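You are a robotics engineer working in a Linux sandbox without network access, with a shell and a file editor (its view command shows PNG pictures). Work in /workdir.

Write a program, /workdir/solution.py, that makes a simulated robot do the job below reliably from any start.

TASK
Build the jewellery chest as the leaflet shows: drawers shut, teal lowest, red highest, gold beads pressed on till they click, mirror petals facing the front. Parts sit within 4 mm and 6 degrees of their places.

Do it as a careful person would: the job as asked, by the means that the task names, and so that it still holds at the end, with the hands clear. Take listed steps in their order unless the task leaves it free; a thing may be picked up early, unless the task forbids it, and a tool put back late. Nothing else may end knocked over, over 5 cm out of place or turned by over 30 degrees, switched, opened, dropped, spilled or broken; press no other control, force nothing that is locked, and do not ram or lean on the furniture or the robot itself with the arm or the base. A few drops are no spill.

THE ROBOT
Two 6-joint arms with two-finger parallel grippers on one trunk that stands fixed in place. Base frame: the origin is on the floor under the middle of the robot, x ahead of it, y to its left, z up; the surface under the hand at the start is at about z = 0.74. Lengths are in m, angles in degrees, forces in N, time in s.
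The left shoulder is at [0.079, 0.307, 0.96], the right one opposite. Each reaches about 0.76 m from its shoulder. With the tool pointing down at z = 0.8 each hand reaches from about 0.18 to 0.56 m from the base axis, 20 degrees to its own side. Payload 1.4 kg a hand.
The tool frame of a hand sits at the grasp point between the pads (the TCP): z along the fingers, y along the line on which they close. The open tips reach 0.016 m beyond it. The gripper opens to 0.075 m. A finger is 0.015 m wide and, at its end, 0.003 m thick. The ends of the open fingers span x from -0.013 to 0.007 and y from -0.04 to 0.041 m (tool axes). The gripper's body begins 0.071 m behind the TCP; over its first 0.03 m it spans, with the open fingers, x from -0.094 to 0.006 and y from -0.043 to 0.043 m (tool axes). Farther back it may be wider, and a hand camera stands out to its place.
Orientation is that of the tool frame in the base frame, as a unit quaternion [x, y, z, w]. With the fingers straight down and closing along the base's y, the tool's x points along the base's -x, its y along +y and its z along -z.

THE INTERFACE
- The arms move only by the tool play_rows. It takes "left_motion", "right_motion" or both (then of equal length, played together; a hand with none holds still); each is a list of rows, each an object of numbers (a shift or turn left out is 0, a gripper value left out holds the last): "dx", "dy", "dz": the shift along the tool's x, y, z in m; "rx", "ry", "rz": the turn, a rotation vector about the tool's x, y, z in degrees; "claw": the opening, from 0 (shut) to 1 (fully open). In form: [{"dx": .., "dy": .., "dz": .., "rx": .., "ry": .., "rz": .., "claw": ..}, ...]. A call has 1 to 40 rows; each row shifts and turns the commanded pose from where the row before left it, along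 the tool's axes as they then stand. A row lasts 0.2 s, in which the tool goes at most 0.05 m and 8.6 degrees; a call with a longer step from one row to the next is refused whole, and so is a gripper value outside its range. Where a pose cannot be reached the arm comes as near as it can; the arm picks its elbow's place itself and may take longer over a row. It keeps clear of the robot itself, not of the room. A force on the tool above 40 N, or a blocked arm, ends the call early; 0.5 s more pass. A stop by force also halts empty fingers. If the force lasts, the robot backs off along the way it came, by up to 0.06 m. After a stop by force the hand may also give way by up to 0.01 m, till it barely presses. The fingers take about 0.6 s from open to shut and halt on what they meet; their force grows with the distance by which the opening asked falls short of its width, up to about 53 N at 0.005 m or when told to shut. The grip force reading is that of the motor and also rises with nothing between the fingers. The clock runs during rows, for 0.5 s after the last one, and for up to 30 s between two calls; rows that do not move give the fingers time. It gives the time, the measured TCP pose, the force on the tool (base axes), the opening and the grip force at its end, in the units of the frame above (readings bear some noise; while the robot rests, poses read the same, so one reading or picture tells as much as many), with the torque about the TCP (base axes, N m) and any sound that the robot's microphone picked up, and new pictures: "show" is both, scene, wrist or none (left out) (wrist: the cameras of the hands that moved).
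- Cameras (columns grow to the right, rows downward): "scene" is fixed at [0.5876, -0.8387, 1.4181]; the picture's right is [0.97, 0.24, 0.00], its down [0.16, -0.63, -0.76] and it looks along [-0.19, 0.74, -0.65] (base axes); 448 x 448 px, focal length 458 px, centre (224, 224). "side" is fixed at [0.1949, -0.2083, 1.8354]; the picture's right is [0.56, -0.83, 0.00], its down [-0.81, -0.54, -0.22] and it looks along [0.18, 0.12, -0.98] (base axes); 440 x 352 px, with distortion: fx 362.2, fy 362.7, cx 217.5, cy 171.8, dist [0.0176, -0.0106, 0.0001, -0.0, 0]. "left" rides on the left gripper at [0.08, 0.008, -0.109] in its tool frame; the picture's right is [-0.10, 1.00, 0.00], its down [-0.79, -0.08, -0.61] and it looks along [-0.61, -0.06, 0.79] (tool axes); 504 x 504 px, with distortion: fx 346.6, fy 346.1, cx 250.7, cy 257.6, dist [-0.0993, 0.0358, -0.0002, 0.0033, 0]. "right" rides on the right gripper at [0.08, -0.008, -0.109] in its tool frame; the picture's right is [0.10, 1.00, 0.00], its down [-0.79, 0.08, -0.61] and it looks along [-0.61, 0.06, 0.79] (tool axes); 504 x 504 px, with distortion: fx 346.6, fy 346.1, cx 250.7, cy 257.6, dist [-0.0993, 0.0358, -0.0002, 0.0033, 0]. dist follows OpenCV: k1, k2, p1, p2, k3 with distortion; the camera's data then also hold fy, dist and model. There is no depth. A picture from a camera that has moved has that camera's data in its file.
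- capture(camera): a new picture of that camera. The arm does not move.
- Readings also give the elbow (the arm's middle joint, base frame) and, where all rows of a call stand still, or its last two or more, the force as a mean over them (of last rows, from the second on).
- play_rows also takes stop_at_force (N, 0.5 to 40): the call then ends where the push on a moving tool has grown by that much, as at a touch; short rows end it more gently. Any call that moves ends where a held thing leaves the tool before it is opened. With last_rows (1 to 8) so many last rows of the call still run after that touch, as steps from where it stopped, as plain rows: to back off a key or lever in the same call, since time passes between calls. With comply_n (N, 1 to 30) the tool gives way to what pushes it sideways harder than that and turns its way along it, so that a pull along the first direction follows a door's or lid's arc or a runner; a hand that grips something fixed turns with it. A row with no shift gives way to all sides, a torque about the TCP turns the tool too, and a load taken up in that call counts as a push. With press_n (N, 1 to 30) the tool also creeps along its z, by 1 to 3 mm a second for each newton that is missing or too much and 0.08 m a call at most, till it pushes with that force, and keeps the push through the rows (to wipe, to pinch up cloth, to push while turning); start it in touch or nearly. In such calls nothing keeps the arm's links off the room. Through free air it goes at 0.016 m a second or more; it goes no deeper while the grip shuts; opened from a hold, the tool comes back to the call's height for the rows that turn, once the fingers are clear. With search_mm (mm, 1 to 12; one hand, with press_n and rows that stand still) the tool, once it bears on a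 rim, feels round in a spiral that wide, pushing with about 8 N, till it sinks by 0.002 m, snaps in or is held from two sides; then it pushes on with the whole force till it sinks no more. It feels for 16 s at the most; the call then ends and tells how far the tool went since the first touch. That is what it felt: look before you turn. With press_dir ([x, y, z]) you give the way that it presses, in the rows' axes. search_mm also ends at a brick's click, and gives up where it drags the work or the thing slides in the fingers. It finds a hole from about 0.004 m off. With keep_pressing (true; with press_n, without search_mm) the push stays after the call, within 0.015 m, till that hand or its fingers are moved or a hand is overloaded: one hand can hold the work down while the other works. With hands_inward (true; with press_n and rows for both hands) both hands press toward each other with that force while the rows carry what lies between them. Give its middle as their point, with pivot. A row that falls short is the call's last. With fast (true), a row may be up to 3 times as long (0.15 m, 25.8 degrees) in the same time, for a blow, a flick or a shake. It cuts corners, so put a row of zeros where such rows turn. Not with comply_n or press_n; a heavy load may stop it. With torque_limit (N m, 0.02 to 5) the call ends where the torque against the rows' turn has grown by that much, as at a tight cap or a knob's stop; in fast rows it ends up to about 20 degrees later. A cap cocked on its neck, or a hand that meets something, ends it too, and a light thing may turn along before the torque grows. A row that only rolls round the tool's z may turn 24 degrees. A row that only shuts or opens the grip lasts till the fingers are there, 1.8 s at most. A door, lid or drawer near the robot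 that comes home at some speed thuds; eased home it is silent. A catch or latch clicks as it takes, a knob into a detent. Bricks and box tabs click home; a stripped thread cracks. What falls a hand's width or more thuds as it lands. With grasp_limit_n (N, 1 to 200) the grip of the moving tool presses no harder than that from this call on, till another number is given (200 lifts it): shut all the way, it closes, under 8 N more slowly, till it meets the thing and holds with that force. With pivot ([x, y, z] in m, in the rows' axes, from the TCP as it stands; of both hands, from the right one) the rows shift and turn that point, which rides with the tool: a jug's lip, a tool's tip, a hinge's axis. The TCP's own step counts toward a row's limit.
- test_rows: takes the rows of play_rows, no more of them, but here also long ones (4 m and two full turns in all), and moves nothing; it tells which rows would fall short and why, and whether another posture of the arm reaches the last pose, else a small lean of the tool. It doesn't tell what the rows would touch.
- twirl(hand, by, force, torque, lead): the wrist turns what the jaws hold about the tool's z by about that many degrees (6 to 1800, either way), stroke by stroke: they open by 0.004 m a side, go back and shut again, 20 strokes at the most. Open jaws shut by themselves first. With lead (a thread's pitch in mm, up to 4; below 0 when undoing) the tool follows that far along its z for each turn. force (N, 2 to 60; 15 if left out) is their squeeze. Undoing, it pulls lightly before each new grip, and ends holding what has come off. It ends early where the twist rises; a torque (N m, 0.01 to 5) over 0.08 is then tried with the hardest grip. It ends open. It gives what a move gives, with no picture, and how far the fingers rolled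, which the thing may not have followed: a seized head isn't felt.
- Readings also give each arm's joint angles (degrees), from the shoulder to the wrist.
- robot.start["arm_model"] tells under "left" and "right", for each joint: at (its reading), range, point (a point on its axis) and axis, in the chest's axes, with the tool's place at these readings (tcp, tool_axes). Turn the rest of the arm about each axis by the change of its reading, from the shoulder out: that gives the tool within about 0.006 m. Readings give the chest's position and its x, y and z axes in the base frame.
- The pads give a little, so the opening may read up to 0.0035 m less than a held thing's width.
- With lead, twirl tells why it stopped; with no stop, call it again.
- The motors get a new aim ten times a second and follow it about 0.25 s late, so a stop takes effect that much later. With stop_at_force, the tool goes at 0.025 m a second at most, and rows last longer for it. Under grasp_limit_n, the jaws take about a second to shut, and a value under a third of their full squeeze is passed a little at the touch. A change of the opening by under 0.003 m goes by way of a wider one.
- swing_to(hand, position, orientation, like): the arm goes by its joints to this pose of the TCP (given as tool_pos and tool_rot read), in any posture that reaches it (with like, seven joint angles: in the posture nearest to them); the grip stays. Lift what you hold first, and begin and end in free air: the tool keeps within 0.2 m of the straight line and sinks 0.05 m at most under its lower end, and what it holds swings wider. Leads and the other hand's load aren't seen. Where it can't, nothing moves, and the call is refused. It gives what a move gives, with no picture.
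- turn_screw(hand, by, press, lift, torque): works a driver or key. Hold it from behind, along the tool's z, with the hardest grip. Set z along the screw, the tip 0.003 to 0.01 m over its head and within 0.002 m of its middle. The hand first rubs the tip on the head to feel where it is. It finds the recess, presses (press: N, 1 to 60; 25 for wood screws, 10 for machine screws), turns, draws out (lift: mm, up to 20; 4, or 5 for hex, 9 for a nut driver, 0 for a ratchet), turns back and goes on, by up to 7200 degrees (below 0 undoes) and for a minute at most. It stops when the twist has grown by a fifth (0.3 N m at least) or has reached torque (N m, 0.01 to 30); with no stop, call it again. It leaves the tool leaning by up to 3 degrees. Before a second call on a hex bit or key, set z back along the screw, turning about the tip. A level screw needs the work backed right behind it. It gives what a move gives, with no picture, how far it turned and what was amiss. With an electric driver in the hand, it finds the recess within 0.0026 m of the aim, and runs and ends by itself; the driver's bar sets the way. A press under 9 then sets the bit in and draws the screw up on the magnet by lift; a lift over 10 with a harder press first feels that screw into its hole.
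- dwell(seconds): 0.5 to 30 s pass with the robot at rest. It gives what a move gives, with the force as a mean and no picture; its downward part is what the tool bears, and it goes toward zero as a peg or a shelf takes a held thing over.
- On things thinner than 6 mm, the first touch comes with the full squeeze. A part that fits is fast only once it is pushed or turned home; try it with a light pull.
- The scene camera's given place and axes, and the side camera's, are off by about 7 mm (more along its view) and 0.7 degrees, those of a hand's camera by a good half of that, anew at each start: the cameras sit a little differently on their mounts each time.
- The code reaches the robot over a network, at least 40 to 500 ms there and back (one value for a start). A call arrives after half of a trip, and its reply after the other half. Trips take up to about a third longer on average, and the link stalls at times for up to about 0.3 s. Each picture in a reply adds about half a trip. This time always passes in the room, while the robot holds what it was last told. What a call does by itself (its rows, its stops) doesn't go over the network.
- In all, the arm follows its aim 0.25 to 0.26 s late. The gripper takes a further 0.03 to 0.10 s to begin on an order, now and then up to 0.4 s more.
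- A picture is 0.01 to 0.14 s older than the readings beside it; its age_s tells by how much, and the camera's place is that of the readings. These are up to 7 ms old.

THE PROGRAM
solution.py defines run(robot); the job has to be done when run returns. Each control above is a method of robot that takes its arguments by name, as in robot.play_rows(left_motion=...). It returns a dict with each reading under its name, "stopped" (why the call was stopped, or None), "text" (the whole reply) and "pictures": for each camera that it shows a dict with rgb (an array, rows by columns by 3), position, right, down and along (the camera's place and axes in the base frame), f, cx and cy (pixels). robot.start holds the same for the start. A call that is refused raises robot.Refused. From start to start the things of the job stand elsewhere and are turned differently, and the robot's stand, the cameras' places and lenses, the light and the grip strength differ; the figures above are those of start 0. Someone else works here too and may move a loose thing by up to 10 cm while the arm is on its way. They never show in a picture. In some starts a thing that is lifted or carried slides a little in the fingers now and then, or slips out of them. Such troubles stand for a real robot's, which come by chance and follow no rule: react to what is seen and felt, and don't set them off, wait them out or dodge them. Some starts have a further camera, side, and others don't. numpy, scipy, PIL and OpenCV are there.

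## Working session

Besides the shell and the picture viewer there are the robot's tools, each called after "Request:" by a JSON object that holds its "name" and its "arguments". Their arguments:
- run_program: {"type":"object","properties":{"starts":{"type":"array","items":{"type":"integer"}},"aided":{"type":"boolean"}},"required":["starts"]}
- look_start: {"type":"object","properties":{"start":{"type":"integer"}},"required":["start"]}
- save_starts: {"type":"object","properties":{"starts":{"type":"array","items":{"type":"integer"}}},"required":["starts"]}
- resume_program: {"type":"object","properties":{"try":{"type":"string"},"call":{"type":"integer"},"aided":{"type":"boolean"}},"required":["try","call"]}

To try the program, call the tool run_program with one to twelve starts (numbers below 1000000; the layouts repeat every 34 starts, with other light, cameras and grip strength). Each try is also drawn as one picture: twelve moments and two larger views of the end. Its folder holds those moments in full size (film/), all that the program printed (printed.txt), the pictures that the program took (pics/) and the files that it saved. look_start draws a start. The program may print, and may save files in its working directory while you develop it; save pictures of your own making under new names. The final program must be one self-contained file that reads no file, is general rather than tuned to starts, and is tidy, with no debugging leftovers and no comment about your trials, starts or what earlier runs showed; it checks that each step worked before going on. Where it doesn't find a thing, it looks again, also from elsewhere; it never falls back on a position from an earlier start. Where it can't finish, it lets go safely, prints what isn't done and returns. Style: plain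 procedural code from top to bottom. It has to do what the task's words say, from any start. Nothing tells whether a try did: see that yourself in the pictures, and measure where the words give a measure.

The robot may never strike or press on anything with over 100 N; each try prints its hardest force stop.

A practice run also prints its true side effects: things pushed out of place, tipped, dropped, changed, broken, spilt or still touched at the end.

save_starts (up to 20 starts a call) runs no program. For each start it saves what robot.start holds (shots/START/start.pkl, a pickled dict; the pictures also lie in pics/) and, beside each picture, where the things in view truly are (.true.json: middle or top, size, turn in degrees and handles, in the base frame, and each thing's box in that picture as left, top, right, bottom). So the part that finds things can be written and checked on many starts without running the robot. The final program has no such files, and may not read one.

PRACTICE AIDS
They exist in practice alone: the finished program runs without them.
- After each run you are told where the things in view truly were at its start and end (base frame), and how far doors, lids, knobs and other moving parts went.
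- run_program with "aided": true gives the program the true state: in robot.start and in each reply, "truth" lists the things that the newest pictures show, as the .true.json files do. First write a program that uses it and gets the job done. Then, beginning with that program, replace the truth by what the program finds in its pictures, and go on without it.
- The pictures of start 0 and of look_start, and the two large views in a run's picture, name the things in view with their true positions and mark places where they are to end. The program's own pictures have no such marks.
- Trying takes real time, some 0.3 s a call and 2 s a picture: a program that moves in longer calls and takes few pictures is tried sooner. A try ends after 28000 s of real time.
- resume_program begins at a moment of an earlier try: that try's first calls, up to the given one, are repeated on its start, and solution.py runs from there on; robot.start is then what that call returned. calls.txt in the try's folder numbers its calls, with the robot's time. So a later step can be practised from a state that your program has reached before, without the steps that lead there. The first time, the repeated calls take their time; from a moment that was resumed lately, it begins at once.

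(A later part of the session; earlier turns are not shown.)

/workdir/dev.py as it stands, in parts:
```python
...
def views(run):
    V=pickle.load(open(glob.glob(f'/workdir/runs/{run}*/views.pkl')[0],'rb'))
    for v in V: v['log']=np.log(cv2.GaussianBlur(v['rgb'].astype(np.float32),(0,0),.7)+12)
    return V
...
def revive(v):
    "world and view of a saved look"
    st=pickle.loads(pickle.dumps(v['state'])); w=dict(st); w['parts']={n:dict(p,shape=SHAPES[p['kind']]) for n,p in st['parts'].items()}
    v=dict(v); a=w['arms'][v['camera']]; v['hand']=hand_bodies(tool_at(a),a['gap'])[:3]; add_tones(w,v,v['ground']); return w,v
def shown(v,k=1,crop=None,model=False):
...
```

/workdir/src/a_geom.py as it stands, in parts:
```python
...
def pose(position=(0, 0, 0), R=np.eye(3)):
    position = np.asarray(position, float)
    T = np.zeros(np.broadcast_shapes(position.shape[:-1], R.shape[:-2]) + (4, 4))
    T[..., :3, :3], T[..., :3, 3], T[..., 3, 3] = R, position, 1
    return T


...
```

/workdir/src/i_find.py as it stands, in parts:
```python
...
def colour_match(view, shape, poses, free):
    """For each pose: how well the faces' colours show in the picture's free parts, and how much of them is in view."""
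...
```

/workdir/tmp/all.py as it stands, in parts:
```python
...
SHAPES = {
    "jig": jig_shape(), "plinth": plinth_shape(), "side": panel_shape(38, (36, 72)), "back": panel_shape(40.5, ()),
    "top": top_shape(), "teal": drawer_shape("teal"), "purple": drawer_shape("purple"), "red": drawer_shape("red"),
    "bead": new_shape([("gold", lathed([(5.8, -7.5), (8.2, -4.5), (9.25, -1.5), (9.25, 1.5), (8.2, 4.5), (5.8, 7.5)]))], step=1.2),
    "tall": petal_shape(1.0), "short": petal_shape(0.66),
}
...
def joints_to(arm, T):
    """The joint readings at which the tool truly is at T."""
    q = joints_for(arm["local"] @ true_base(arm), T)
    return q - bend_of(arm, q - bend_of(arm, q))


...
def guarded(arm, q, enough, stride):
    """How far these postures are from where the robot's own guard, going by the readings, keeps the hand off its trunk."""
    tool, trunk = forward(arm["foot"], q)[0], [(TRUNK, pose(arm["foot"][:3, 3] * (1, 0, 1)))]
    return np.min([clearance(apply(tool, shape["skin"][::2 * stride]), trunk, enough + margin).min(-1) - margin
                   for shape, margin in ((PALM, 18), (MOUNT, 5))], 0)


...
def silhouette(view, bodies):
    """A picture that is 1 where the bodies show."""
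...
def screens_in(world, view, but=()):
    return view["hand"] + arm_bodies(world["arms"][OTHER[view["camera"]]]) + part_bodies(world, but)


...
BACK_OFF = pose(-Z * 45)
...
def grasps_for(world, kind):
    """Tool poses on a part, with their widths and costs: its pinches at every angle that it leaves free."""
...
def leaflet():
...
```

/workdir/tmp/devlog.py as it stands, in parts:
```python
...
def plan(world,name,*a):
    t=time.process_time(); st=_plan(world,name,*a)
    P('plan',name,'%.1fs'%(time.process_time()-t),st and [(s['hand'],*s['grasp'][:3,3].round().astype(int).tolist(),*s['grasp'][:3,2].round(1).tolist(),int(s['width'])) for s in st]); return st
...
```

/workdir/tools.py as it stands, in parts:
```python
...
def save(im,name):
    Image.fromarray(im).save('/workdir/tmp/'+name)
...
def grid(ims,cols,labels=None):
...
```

```bash
cd /workdir && grep '!!' runs/034*/log.txt | cut -c1-260; W=150 ./lg 034_start72 "===== red" 150
```

```text
runs/034_start70/log.txt:  1144 !! None ['heard: snap']
runs/034_start70/log.txt:  1255 !! None ['heard: snap']
runs/034_start70/log.txt:   1362 !! None ['heard: snap']
runs/034_start72/log.txt:   946 !! None ['heard: snap']
runs/034_start72/log.txt:  1008 !! None ['heard: snap']
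runs/034_start72/log.txt: 1162 !! None ['heard: thud']
runs/034_start75/log.txt: 601 !! None ["right hand out of reach, approached as far as the arm can: row 2 (row 2: the arm would meet the robot's body; short by 0.007 m and 1.0 degrees)"] [20.3 -15.4 0.8 74.8 -0.1 0] [22.9 0.3 65.1 -7.6 -13 16.2]
768 ===== red drawer
768 plan red drawer 1.6s [('right', -21, 0, 23, 0.6, 0.0, -0.8, 6)]
768 > pick red drawer
 779 look#50 r  [-0.7 -0.3 -0.6 -0.1 0.1 -0.1]
 779 fit 50 red [0.9 0 0 -0.1 0.7 -0.2] 0.86
  788 claw right 0.00 -> 4.40
790 > put red drawer T[-36.5 0 94 0 0 0]
 808 > take_aim red drawer T[-36.5 0 94 0 0 0]
  808 look#51 r  [-1 0.8 0 0.1 0 0.2]
  808 fit 51 plinth [-0.5 -0.5 0.1 0 0 -0.3] 0.90
  816 look#52 l  [0.5 0.9 -0.4 -0.2 0.2 0]
  816 fit 52 plinth [1.3 1 0.3 0 0.1 0.3] 0.73
  816 fit 51 52 red [1.1 0.6 -0.2 1 0.2 0.2] 0.75
 820 > peck red drawer T[-36.5 0 94 0 0 0] arr
  822 stroke r [14.2 -1.2 0.7 -0.1 0 0.1]  tip [14.2 -1.1 0.8]
  822 pecked [-52.3 -1.2 1.4 -0.1 0 0.1]
 822 > drive red drawer T[-36.5 0 94 0 0 0]
  822 shove 37.29
  823   push [4.2 -0.2 1 0.1 0.1 0] lead [1.3 -0.2 -2.5 -0.3 0.5 0.3] F [-1.0, -0.5, -0.3]
  824   push [8.3 -0.7 -0.3 0.1 0.1 0] lead [1.3 0.3 -1.7 -0.3 0.4 0.3] F [-0.6, -0.8, 0.6]
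  825   push [12.4 -0.4 -0.8 0.1 0.1 -0.1] lead [1.3 0.3 -1.1 -0.3 0.4 0.4] F [-2.2, -0.8, -0.2]
  826   push [16.4 -0.2 -0.3 0.1 0.1 -0.1] lead [1.4 0.2 -1.4 -0.4 0.4 0.5] F [-1.0, -0.1, 0.9]
  827   push [20.3 0 -1.1 0 0 0.1] lead [1.5 0.1 -0.6 -0.3 0.4 0.3] F [-1.5, -0.7, 0.2]
  828   push [24 0.3 -0.2 0 -0.2 0] lead [1.6 -0.2 -1.1 -0.3 0.6 0.4] F [-1.7, -0.7, -0.7]
  829   push [28.5 0 0.9 -0.1 -0.4 0.1] lead [0.8 -0.1 -2.2 -0.3 0.9 0.2] F [-1.2, -1.1, 0.4]
  830   push [33.6 -0.4 0.5 -0.2 0.2 0] lead [0.2 0.3 -2.3 -0.1 0.4 0.3] F [-3.1, -0.9, 0.1]
  831   push [39.1 0 0.1 0 0.2 0.1] lead [-0.3 0 -2.1 -0.2 0.3 0.2] F [-2.4, -0.6, -0.4]
  834 claw right 26.40 -> 26.60
836 > seat red drawer T[-36.5 0 94 0 0 0]
 836 look#53 l  [0.5 0.7 0.1 -0.1 0.2 -0.1]
 836 fit 53 plinth [0.7 1.1 0.2 0.1 0.1 -0.3] 0.78
 836 fit 53 red [1.4 -0.1 0.6 -0.1 0.1 1.1] 0.87
 836 inspect 11.45 [-11.5 -0.1 0.6 -0.1 0.1 1.1]
 836 > press red drawer
  858 look#54 l UNPLACED None
  863 shove 19.45
  864   push [5.4 0.8 -1.2 0.1 0.1 0.1] lead [1.5 -0.7 -2.2 0.7 0.2 -0.3] F [-1.8, 1.7, 0.5]
  865   push [9.7 -1.3 0 0.1 0 -0.1] lead [2.6 1.1 -2.9 0.7 0.2 -0.1] F [-1.4, 1.4, 0.9]
  866   push [14.5 -0.3 0.6 0 0 0] lead [2.1 0.7 -3.6 0.7 0.2 -0.2] F [-0.8, 0.6, 1.1]
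  867   push [18.7 -0.8 0.5 0 0 0] lead [2.7 1.4 -3.8 0.7 0.2 -0.2] F [-2.2, 3.9, 1.2]
  868   push [21.7 -1.7 2.5 -0.3 -0.2 0] lead [3.8 2.6 -6 1 0.4 -0.2] F [-1.8, 1.9, 0.2]
 878 look#55 l  [0 0.9 0.1 -0.1 -0.1 0.2]
 878 fit 55 plinth [0.5 0.6 0.2 0 0 -0.2] 0.73
 878 fit 55 red [1 -0.1 0.3 0.2 0.2 0.6] 0.93
 878 inspect 0.02 [0 -0.1 0.3 0.2 0.2 0.6]
878 ===== first bead
878 plan first bead 1.8s [('right', 4, 0, 11, -0.5, 0.0, -0.9, 18)]
878 > pick first bead
 892 look#56 r  [-0.1 -0.7 0.7 0.2 0.2 0]
 892 fit 56 bead [0.5 -0.3 -0.2 0 0 0] 0.98
  905 claw right 0.00 -> 16.40
907 > put first bead T[-49 0 38.5 0 -90 0]
 924 > take_aim first bead T[-49 0 38.5 0 -90 0]
  924 look#57 r  [-1.4 1.2 -0.3 0 0.1 0.2]
  924 fit 57 teal [0.8 -0.8 -0.1 0.1 0 0] 0.90
  931 look#58 l  [1 0.6 1.1 0.2 0.1 0]
  931 fit 58 teal [2.6 -0.6 0.2 0 0 1.6] 0.91
  931 fit 57 58 bead [-1.7 0.1 0.1 0 0 0] 0.82
 941 > peck first bead T[-49 0 38.5 0 -90 0] arr
  943 stroke r [4.1 -0.1 -0.5 -0.1 0 0.1]  tip [4.1 -0.1 -0.5]
  943 > rub right [1 0 0] -3
   946 !! None ['heard: snap']
  946 pecked [-1.3 0.3 0.1 -0.4 0.4 0.3]
 946 > drive first bead T[-49 0 38.5 0 -90 0]
  949 claw right 38.40 -> 38.40
951 > seat first bead T[-49 0 38.5 0 -90 0]
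 951 look#59 l  [0.6 0.5 0.9 0.1 0.1 0.1]
 951 fit 59 plinth [1 0.5 0.6 0 0.4 0.4] 0.75
 951 fit 59 bead [1.4 -0.5 0.7 0 0 0] 0.97
 951 inspect 0.33 [-0.3 -0.5 0.7 0 0 0]
951 ===== second bead
951 plan second bead 1.5s [('right', 1, 0, 12, -0.3, 0.0, -1.0, 18)]
951 > pick second bead
 966 look#60 r  [0.7 -0.4 -0.1 0.1 0.3 0]
 966 fit 60 bead [0.5 -0.2 -0.3 0 0 0] 1.00
  974 claw right 0.00 -> 16.70
976 > put second bead T[-49 0 74.5 -35.2 -84.9 35.2]
 990 > take_aim second bead T[-49 0 74.5 -35.2 -84.9 35.2]
  990 look#61 r  [-0.4 1.1 -0.3 0 -0.1 0.1]
  990 fit 61 purple [-0.6 0 0.3 0 -0.1 -0.2] 0.80
  994 look#62 l  [-0.6 -1.6 -0.2 0 0.2 -0.3]
  994 fit 62 purple [2.2 -0.5 0.7 0 0.1 1.1] 0.75
  994 fit 61 62 bead [-3.2 -1.1 -0.8 0 0 0] 0.83
 1005 > peck second bead T[-49 0 74.5 -35.2 -84.9 35.2] arr
  1007 stroke r [7.3 0.1 0.5 -0.1 0.1 0.2]  tip [7.3 0.2 0.5]
  1007 pecked [-2.2 0.2 0.5 -0.1 0.1 0.2]
 1007 > drive second bead T[-49 0 74.5 -35.2 -84.9 35.2]
  1007 shove 8.18
  1008 !! None ['heard: snap']
  1008   push [2.1 -0.3 0.3 -0.5 0 -0.2] lead [4.7 0.3 -3.3 -0.1 0.5 0.5] F [-4.1, -0.2, 2.2]
  1012 claw right 38.40 -> 38.40
1014 > seat second bead T[-49 0 74.5 -35.2 -84.9 35.2]
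 1014 look#63 l  [-0.6 -1.3 -0.2 0 0.1 -0.2]
 1014 fit 63 plinth [0.6 0.7 0 0 0.2 0] 0.84
 1014 fit 63 bead [1.3 -0.2 1.1 0 0 0] 0.98
 1014 inspect 0.45 [-0.4 -0.2 1.1 0 0 0]
1014 ===== third bead
1014 plan third bead 2.1s [('right', 1, 0, 12, -0.3, 0.0, -1.0, 18)]
1014 > pick third bead
 1029 look#64 r  [1.1 1.9 0.9 -0.1 0.1 0.1]
 1029 fit 64 bead [0.8 -0.2 0 0 0 0] 0.87
  1045 claw right 0.00 -> 16.60
1048 > put third bead T[-49 0 110.5 0 -90 0]
 1060 > take_aim third bead T[-49 0 110.5 0 -90 0]
  1060 look#65 r  [-0.6 2.7 -1.1 0 -0.1 -0.3]
  1060 fit 65 red [2.7 -1.2 -1.1 0.2 -0.1 0.3] 0.77
  1066 look#66 l  [0.4 1.1 -0.5 -0.3 0 0.2]
  1066 fit 66 red [2.4 -0.1 0.9 0 0.1 1.2] 1.00
  1066 fit 65 66 bead [-1.8 0.1 0.8 0 0 0] 0.72
 1069 > peck third bead T[-49 0 110.5 0 -90 0] arr
  1071 stroke r [6.8 0.2 -0.4 0.2 0.2 0.3]  tip [6.8 0.3 -0.5]
  1071 pecked [-2.7 0.3 -0.5 0.2 0.2 0.3]
 1071 > drive third bead T[-49 0 110.5 0 -90 0]
  1071 shove 8.67
  1072   push [2.6 0.1 -1 -0.1 0.2 0.1] lead [4 -0.2 -1.9 -0.5 0.3 0.2] F [-3.3, 0.1, 0.8]
  1073   push [4.2 -0.1 -1.8 -0.3 0.7 0] lead [4.9 -0.1 -0.7 -0.2 -0.3 0.3] F [-1.6, -0.6, 2.4]
  1074   push [9 0 -1.3 -0.3 0.4 0.3] lead [5.2 -0.3 -0.5 0 -0.3 0] F [-3.5, -0.8, 2.6]
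  1074 > rub right [1 0 0] 0
  1077 shove -1.87
  1078   push [2.5 0.1 0.3 -0.1 0.3 0.1] lead [4 -0.3 -3.3 -0.4 0.2 0.2] F [-3.4, -0.6, -0.1]
  1078 > rub right [1 0 0] 0
  1081 shove -6.45
  1082   push [3 0.3 2 0.2 -0.3 0] lead [3.5 -0.6 -5 -0.7 0.8 0.3] F [-3.4, -1.2, 1.9]
  1082 > rub right [1 0 0] 0
 1084 < drive False 
 1090 > take_aim third bead T[-49 0 110.5 0 -90 0]
  1090 look#67 r  [-0.6 2.4 -1.1 0 0 -0.1]
  1090 fit 67 red [-3.4 -0.2 0.3 -0.1 -0.2 0] 0.67
  1097 look#68 l  [0 0.4 0 0 -0.1 0.1]
  1097 fit 68 red [0.1 -0.7 0.3 0.1 -0.1 0.4] 0.48
  1097 fit 67 68 bead [-0.1 0.1 0.3 0 0 0] 0.57
 1104 > peck third bead T[-49 0 110.5 0 -90 0] arr
  1106 stroke r [7.9 0.6 0.7 0.2 -0.2 -0.1]  tip [7.9 0.6 0.7]
  1106 pecked [-1.6 0.6 0.7 0.2 -0.2 -0.1]
 1106 > drive third bead T[-49 0 110.5 0 -90 0]
  1106 shove 7.56
  1108   push [5.4 -0.2 -0.1 -0.1 0 0.1] lead [1.2 0.1 -2.8 -0.5 0.5 0.2] F [-3.0, -1.1, 2.8]
  1109   push [11.2 0.8 4.1 0.3 -0.7 0] lead [0.7 -0.8 -7 -0.9 1.1 0.2] F [-4.0, -0.3, 2.8]
  1109 > rub right [1 0 0] 0
  1111 shove -6.16
  1112   push [3.4 0.2 2.7 -0.1 -0.3 -0.1] lead [3.2 -0.4 -5.6 -0.4 0.8 0.3] F [-3.6, -1.3, 1.2]
  1112 > rub right [1 0 0] 0
  1115 shove -13.46
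  1116   push [4.5 0.3 3.3 -0.1 -0.4 0] lead [2.1 -0.5 -6.3 -0.4 0.9 0.3] F [-3.1, -1.5, 0.5]
  1116 > rub right [1 0 0] 0
 1119 < drive False 
 1125 > take_aim third bead T[-49 0 110.5 0 -90 0]
  1125 look#69 r  [-0.7 1.9 -0.7 0 -0.1 -0.1]
  1125 fit 69 red [-1 -2.8 0.7 0.3 0 0.2] 0.50
  1132 look#70 l  [-0.1 1.1 0 -0.2 0.2 0.1]
```

```bash
cd /workdir && python - <<'E'
exec(open('/workdir/dev.py').read())
V=views('034_start72')
save(grid([shown(V[i],1) for i in (65,66,67,68,69,70)],3,[str(i) for i in (65,66,67,68,69,70)]),'a.png')
E
awk '/===== third bead/{on=1} on' runs/034_start72/log.txt | head -16 | cut -c1-120;  W=150 ./lg 034_start70 "===== first bead" 100 | grep -v "look#\|claw"
```

```text
1014 ===== third bead
1014 plan third bead 2.1s [('right', 1, 0, 12, -0.3, 0.0, -1.0, 18)]
1014 > pick third bead
 1027 stroke r [-3.7 1.6 1.4 0.1 -0.1 -0.3] 
 1029 stroke r [0.6 0.3 -1.9 0 -0.3 0.2] 
 1029 look#64 r  [1.1 1.9 0.9 -0.1 0.1 0.1]
 1029 fit 64 bead [0.8 -0.2 0 0 0 0] 0.87
 1029 > grip third bead 40.00
  1032 stroke r [-1.1 -0.2 -1.1 0 0.2 -0.1] 
  1035 stroke r [-0.2 -0.9 -0.8 0.1 0.3 0.2] 
  1038 stroke r [1.7 -0.2 0.7 0.1 -0.2 -0.3] 
  1041 stroke r [0.2 -1.6 -1.3 0 -0.2 0.3] 
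  1044 stroke r [-1.4 0.4 -0.2 0.1 0 -0.2] 
  1045 claw right 0.00 -> 16.60
1048 > put third bead T[-49 0 110.5 0 -90 0]
 1058 stroke r [2.7 2.6 -1.6 -0.3 0.1 0] 
1089 ===== first bead
1089 plan first bead 1.7s [('right', -5, 0, 11, 0.6, 0.0, -0.8, 18)]
1089 > pick first bead
 1101 fit 64 bead [0.4 -0.2 -0.1 0 0 0] 1.00
1111 > put first bead T[-49 0 38.5 -127.3 0 127.3]
 1130 > take_aim first bead T[-49 0 38.5 -127.3 0 127.3]
  1130 fit 65 teal [0.9 0.2 -0.1 0 0 0] 0.96
  1137 fit 66 teal [1.3 -0.7 0.5 0 0.1 0.6] 0.82
  1137 fit 65 66 bead [-0.9 -0.1 -0.1 0 0 0] 0.74
 1140 > peck first bead T[-49 0 38.5 -127.3 0 127.3] arr
  1142 stroke r [7.5 -1.3 0.1 0 0 0.2]  tip [7.5 -1.2 0.1]
  1142 pecked [-2 -1.2 0.1 0 0 0.2]
 1142 > drive first bead T[-49 0 38.5 -127.3 0 127.3]
  1142 shove 8.00
  1144 !! None ['heard: snap']
  1144   push [1.1 0.2 0.1 -0.3 0.3 0.4] lead [4.6 -0.6 -2.7 0 0.3 0] F [-3.3, -0.5, 3.0]
1149 > seat first bead T[-49 0 38.5 -127.3 0 127.3]
 1149 fit 67 plinth [0.5 1.3 0.2 -0.2 0.2 -0.3] 0.82
 1149 fit 67 bead [2 -0.5 1.3 0 0 0] 1.00
 1149 inspect -0.70 [0.7 -0.5 1.3 0 0 0]
1149 ===== second bead
1149 plan second bead 1.8s [('right', -1, 0, 12, 0.3, 0.0, -1.0, 18)]
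1149 > pick second bead
 1163 fit 68 bead [0.4 -0.1 -0.2 0 0 0] 0.84
1179 > put second bead T[-49 0 74.5 100.8 -41.8 -100.8]
 1198 > take_aim second bead T[-49 0 74.5 100.8 -41.8 -100.8]
  1198 fit 69 purple [-0.5 0 0.3 0 -0.1 -0.1] 0.77
  1205 fit 70 purple [2.3 -0.5 0.6 0 0.1 1.2] 0.81
  1205 fit 69 70 bead [-2.7 0 0.8 0 0 0] 0.68
 1214 > peck second bead T[-49 0 74.5 100.8 -41.8 -100.8] arr
  1216 stroke r [4.5 0.9 0.2 -0.4 -0.3 -0.1]  tip [4.5 0.9 0.3]
  1216 pecked [-5 0.9 0.2 -0.4 -0.3 -0.1]
 1216 > drive second bead T[-49 0 74.5 100.8 -41.8 -100.8]
  1216 shove 10.97
  1217   push [1.7 -0.2 1.4 -0.6 -0.4 -0.5] lead [5.1 0.4 -4.3 0 0.9 0.7] F [-7.3, -1.3, 3.8]
  1219   push [4.9 0.3 3.5 -0.8 -0.6 -0.6] lead [7 -0.2 -7 0.4 1.3 1] F [-5.8, -0.3, 2.2]
  1220   push [10.4 -2.3 -1.7 -0.5 0.4 -0.2] lead [3.6 2.3 -3.2 0.4 0.6 0.9] F [-4.7, -1.8, 2.4]
  1221   push [11.4 -1.2 -0.9 -0.6 0.4 -0.3] lead [6.9 2.1 -3.4 0.7 0.4 1] F [-4.8, -0.5, 1.1]
  1221 > rub right [1 0 0] 0
  1224 shove -1.51
  1225   push [0.5 -0.3 0.2 -0.9 0 -0.5] lead [6.2 0.4 -3.1 0.2 0.6 0.7] F [-5.7, -0.4, 2.2]
  1225 > rub right [1 0 0] 0
  1228 shove -2.53
  1230   push [0.4 -0.3 0.2 -1.1 0.1 -0.1] lead [6.3 0.4 -3.1 0.4 0.5 0.3] F [-3.9, -0.4, 1.9]
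  1230 > rub right [1 0 0] 0
 1233 < drive False 
 1239 > take_aim second bead T[-49 0 74.5 100.8 -41.8 -100.8]
  1239 fit 71 purple [0.2 1.5 0.3 -0.1 -0.1 0.1] 0.98
  1246 fit 72 purple [0.1 0 0.1 0 0.1 0] 0.84
  1246 fit 71 72 bead [0.9 0.5 -0.2 0 0 0] 0.78
 1252 > peck second bead T[-49 0 74.5 100.8 -41.8 -100.8] arr
  1254 stroke r [8 -0.6 0.2 0.1 0 0]  tip [8 -0.6 0.2]
  1254 pecked [-1.5 -0.6 0.2 0.1 0 0]
 1254 > drive second bead T[-49 0 74.5 100.8 -41.8 -100.8]
  1254 shove 7.52
  1255 !! None ['heard: snap']
  1255   push [2.3 0.7 0.3 -0.4 0 0] lead [4.5 -0.5 -3.1 -0.2 0.5 0.3] F [-2.2, -0.3, 1.9]
1260 > seat second bead T[-49 0 74.5 100.8 -41.8 -100.8]
 1260 fit 73 plinth [1 1.4 -0.2 -0.1 0 0.4] 0.87
 1260 fit 73 bead [-0.1 -0.2 1.5 0 0 0] 0.85
 1260 inspect 0.08 [-0.1 -0.2 1.5 0 0 0]
1260 ===== third bead
1260 plan third bead 2.1s [('right', -1, 0, 12, -0.1, 0.0, -1.0, 18)]
1260 > pick third bead
 1281 fit 74 bead [0.8 -0.1 -0.1 0 0 0] 0.88
1294 > put third bead T[-49 0 110.5 -23.5 -87.8 23.5]
 1307 > take_aim third bead T[-49 0 110.5 -23.5 -87.8 23.5]
  1307 fit 75 red [0.2 -0.2 -0.5 0 0 -0.3] 0.68
  1313 fit 76 red [2.2 -0.3 1 0.1 0.1 0.9] 0.87
  1313 fit 75 76 bead [-2.3 0.1 1 0 0 0] 0.57
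 1319 > peck third bead T[-49 0 110.5 -23.5 -87.8 23.5] arr
  1322 stroke r [6.4 0 -1.4 -0.3 0.2 0.1]  tip [6.4 0.1 -1.4]
  1322 pecked [-3.1 0.1 -1.4 -0.3 0.2 0.1]
 1322 > drive third bead T[-49 0 110.5 -23.5 -87.8 23.5]
  1322 shove 9.05
  1323   push [2.6 0.6 1 0.2 -0.3 -0.2] lead [4.2 -0.2 -3.9 -0.9 0.7 0.4] F [-3.5, -0.6, 1.4]
  1324   push [5.6 0.4 -2.1 -0.4 0.4 0.1] lead [3.9 -0.3 -1.1 -0.4 0.1 0.3] F [-2.1, -1.7, 1.2]
  1326   push [8.8 -0.6 -2.5 -0.4 0.4 0.1] lead [3.5 0.5 0 -0.2 0 0.2] F [-1.2, -0.7, 0.3]
  1327   push [10.5 -0.6 -1.7 -0.5 0.2 0] lead [5.1 0.7 0.2 0 0 0.2] F [-3.1, -0.4, 1.7]
  1327 > rub right [1 0 0] 0
  1330 shove -4.44
  1331   push [3.3 0.1 2.1 -0.4 -0.4 -0.6] lead [3.6 0.2 -5 -0.3 0.8 0.8] F [-3.1, 0.0, 3.1]
```

View /workdir/tmp/a.png

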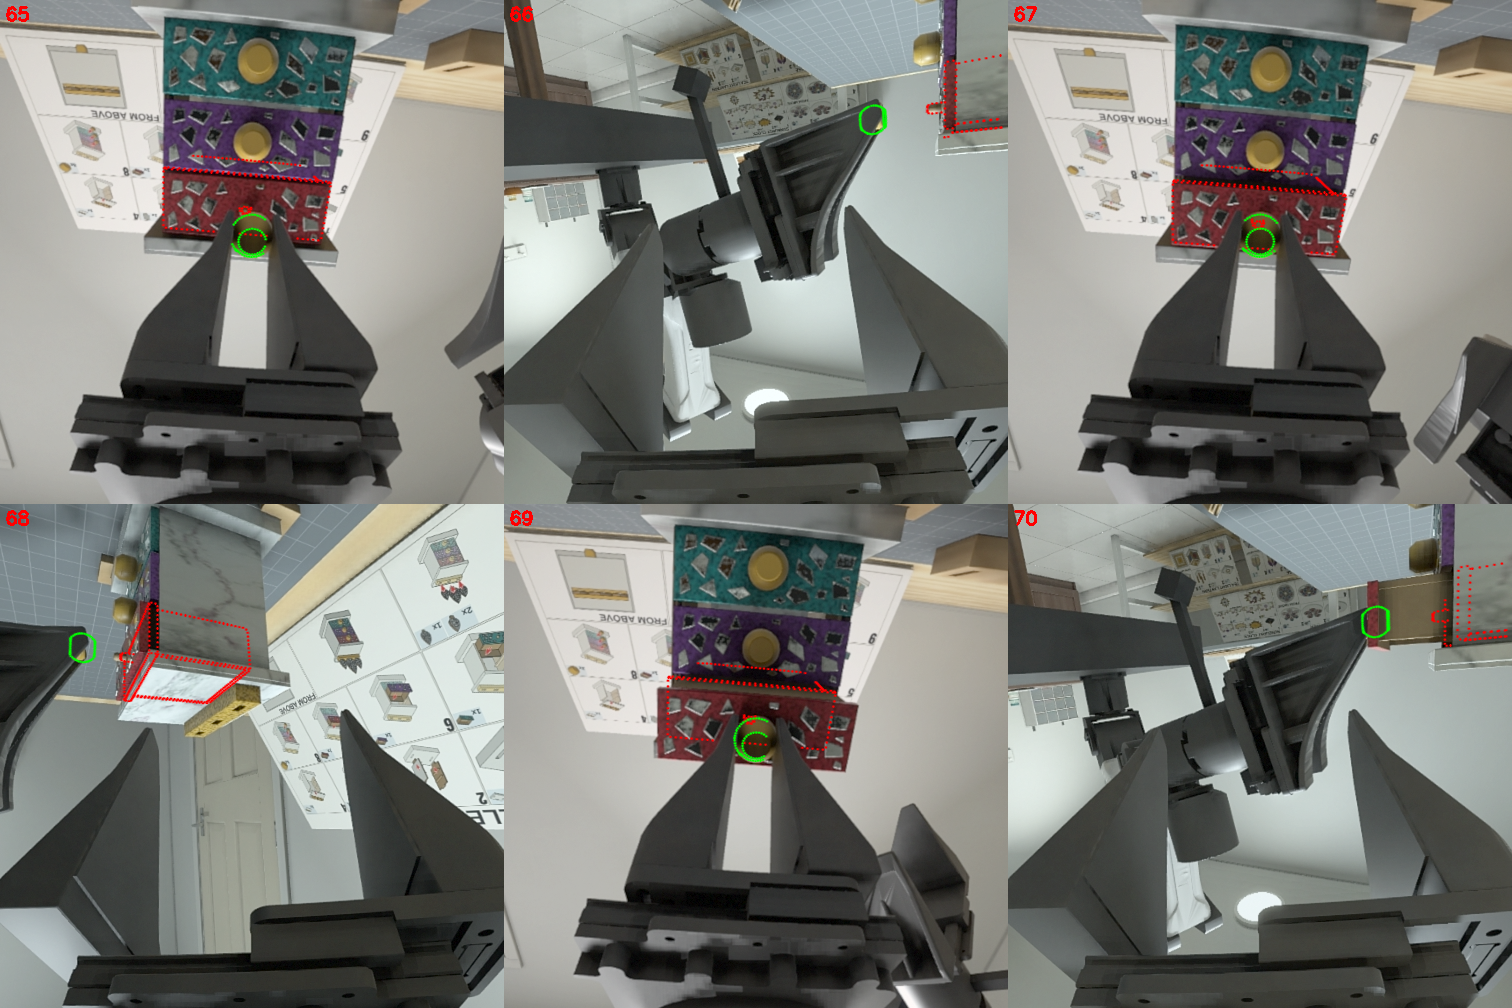

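```bash
cd /workdir && python - <<'E'
exec(open('/workdir/dev.py').read())
V=views('034_start75')
ims=[]
for i in (41,43):
    w,v=revive(V[i]); T=V[i]['fits'][-1][1][0][1]; sh=SHAPES['teal']
    free=1-silhouette(v,screens_in(w,v,['teal drawer']))
    print(colour_match(v,sh,T[None],free), v['ground'])
    ims+=[shown(V[i],1),np.uint8(255*np.dstack([v['like']['card'],v['like']['teal'],0.3*free]))]
save(grid(ims,2),'a.png')
w,v=revive(V[44]); arm=w['arms']['right']
q=np.array([[22.9,0.3,65.1,-7.6,-13,16.2]])
print(guarded(arm,q,60,1), arm['error'][:6], arm['bias'])
st=plan(w,'teal drawer',leaflet()['teal drawer']); print([(s['hand'],s['grasp'][:3,3].round(),s['grasp'][:3,2].round(2)) for s in st])
g=grasps_for(w,'teal')[0]
for G in g:
    if np.abs(G[:3,3]-(-21,0,23)).max()<0.6 and np.abs(G[:3,2]-(0.6,0,-0.8)).max()<0.06:
        T=w['parts']['teal drawer']['pose']@G; qq=joints_to(arm,np.stack([T,T@BACK_OFF,T@pose(-Z*53)])); print(qq.round(1),guarded(arm,qq,60,1))
E
awk '/594 > pick teal/{on=1} on' runs/034_start75/log.txt | cut -c1-100; tail -5 runs/034_start75/calls.txt
```

```text
(array([0.35]), array([0.82])) [4.55 4.64 4.67]
(array([0.33]), array([0.73])) [4.69 4.75 4.77]
[-6.93] [ 0.08  0.16  0.05 -1.43 -1.18  3.04] [ 0.   -0.61  0.54  0.2  -0.13 -0.03]
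[('right', array([ 18., -38.,  34.]), array([ 0.,  0., -1.])), ('left', array([-22.,   2.,  19.]), array([ 0.79, -0.3 , -0.53]))]
[[ 19.6  16.4  60.5 -20.9 -10.6  13.6]
 [ 21.9   2.1  63.9  -9.5 -11.9  15.5]
 [ 22.4  -0.5  64.3  -7.1 -12.2  15.9]] [30.24  3.19 -1.61]
594 > pick teal drawer
 601 !! None ["right hand out of reach, approached as far as the arm can: row 2 (row 2: the arm woul
 601 stroke r [-9.8 -3.6 0.1 -0.5 0.7 -0.2] FAILED
601 < pick False 
233 594.0 s play_rows
234 594.2 s capture
235 599.9 s play_rows
236 601.0 s play_rows
237 606.2 s play_rows
```

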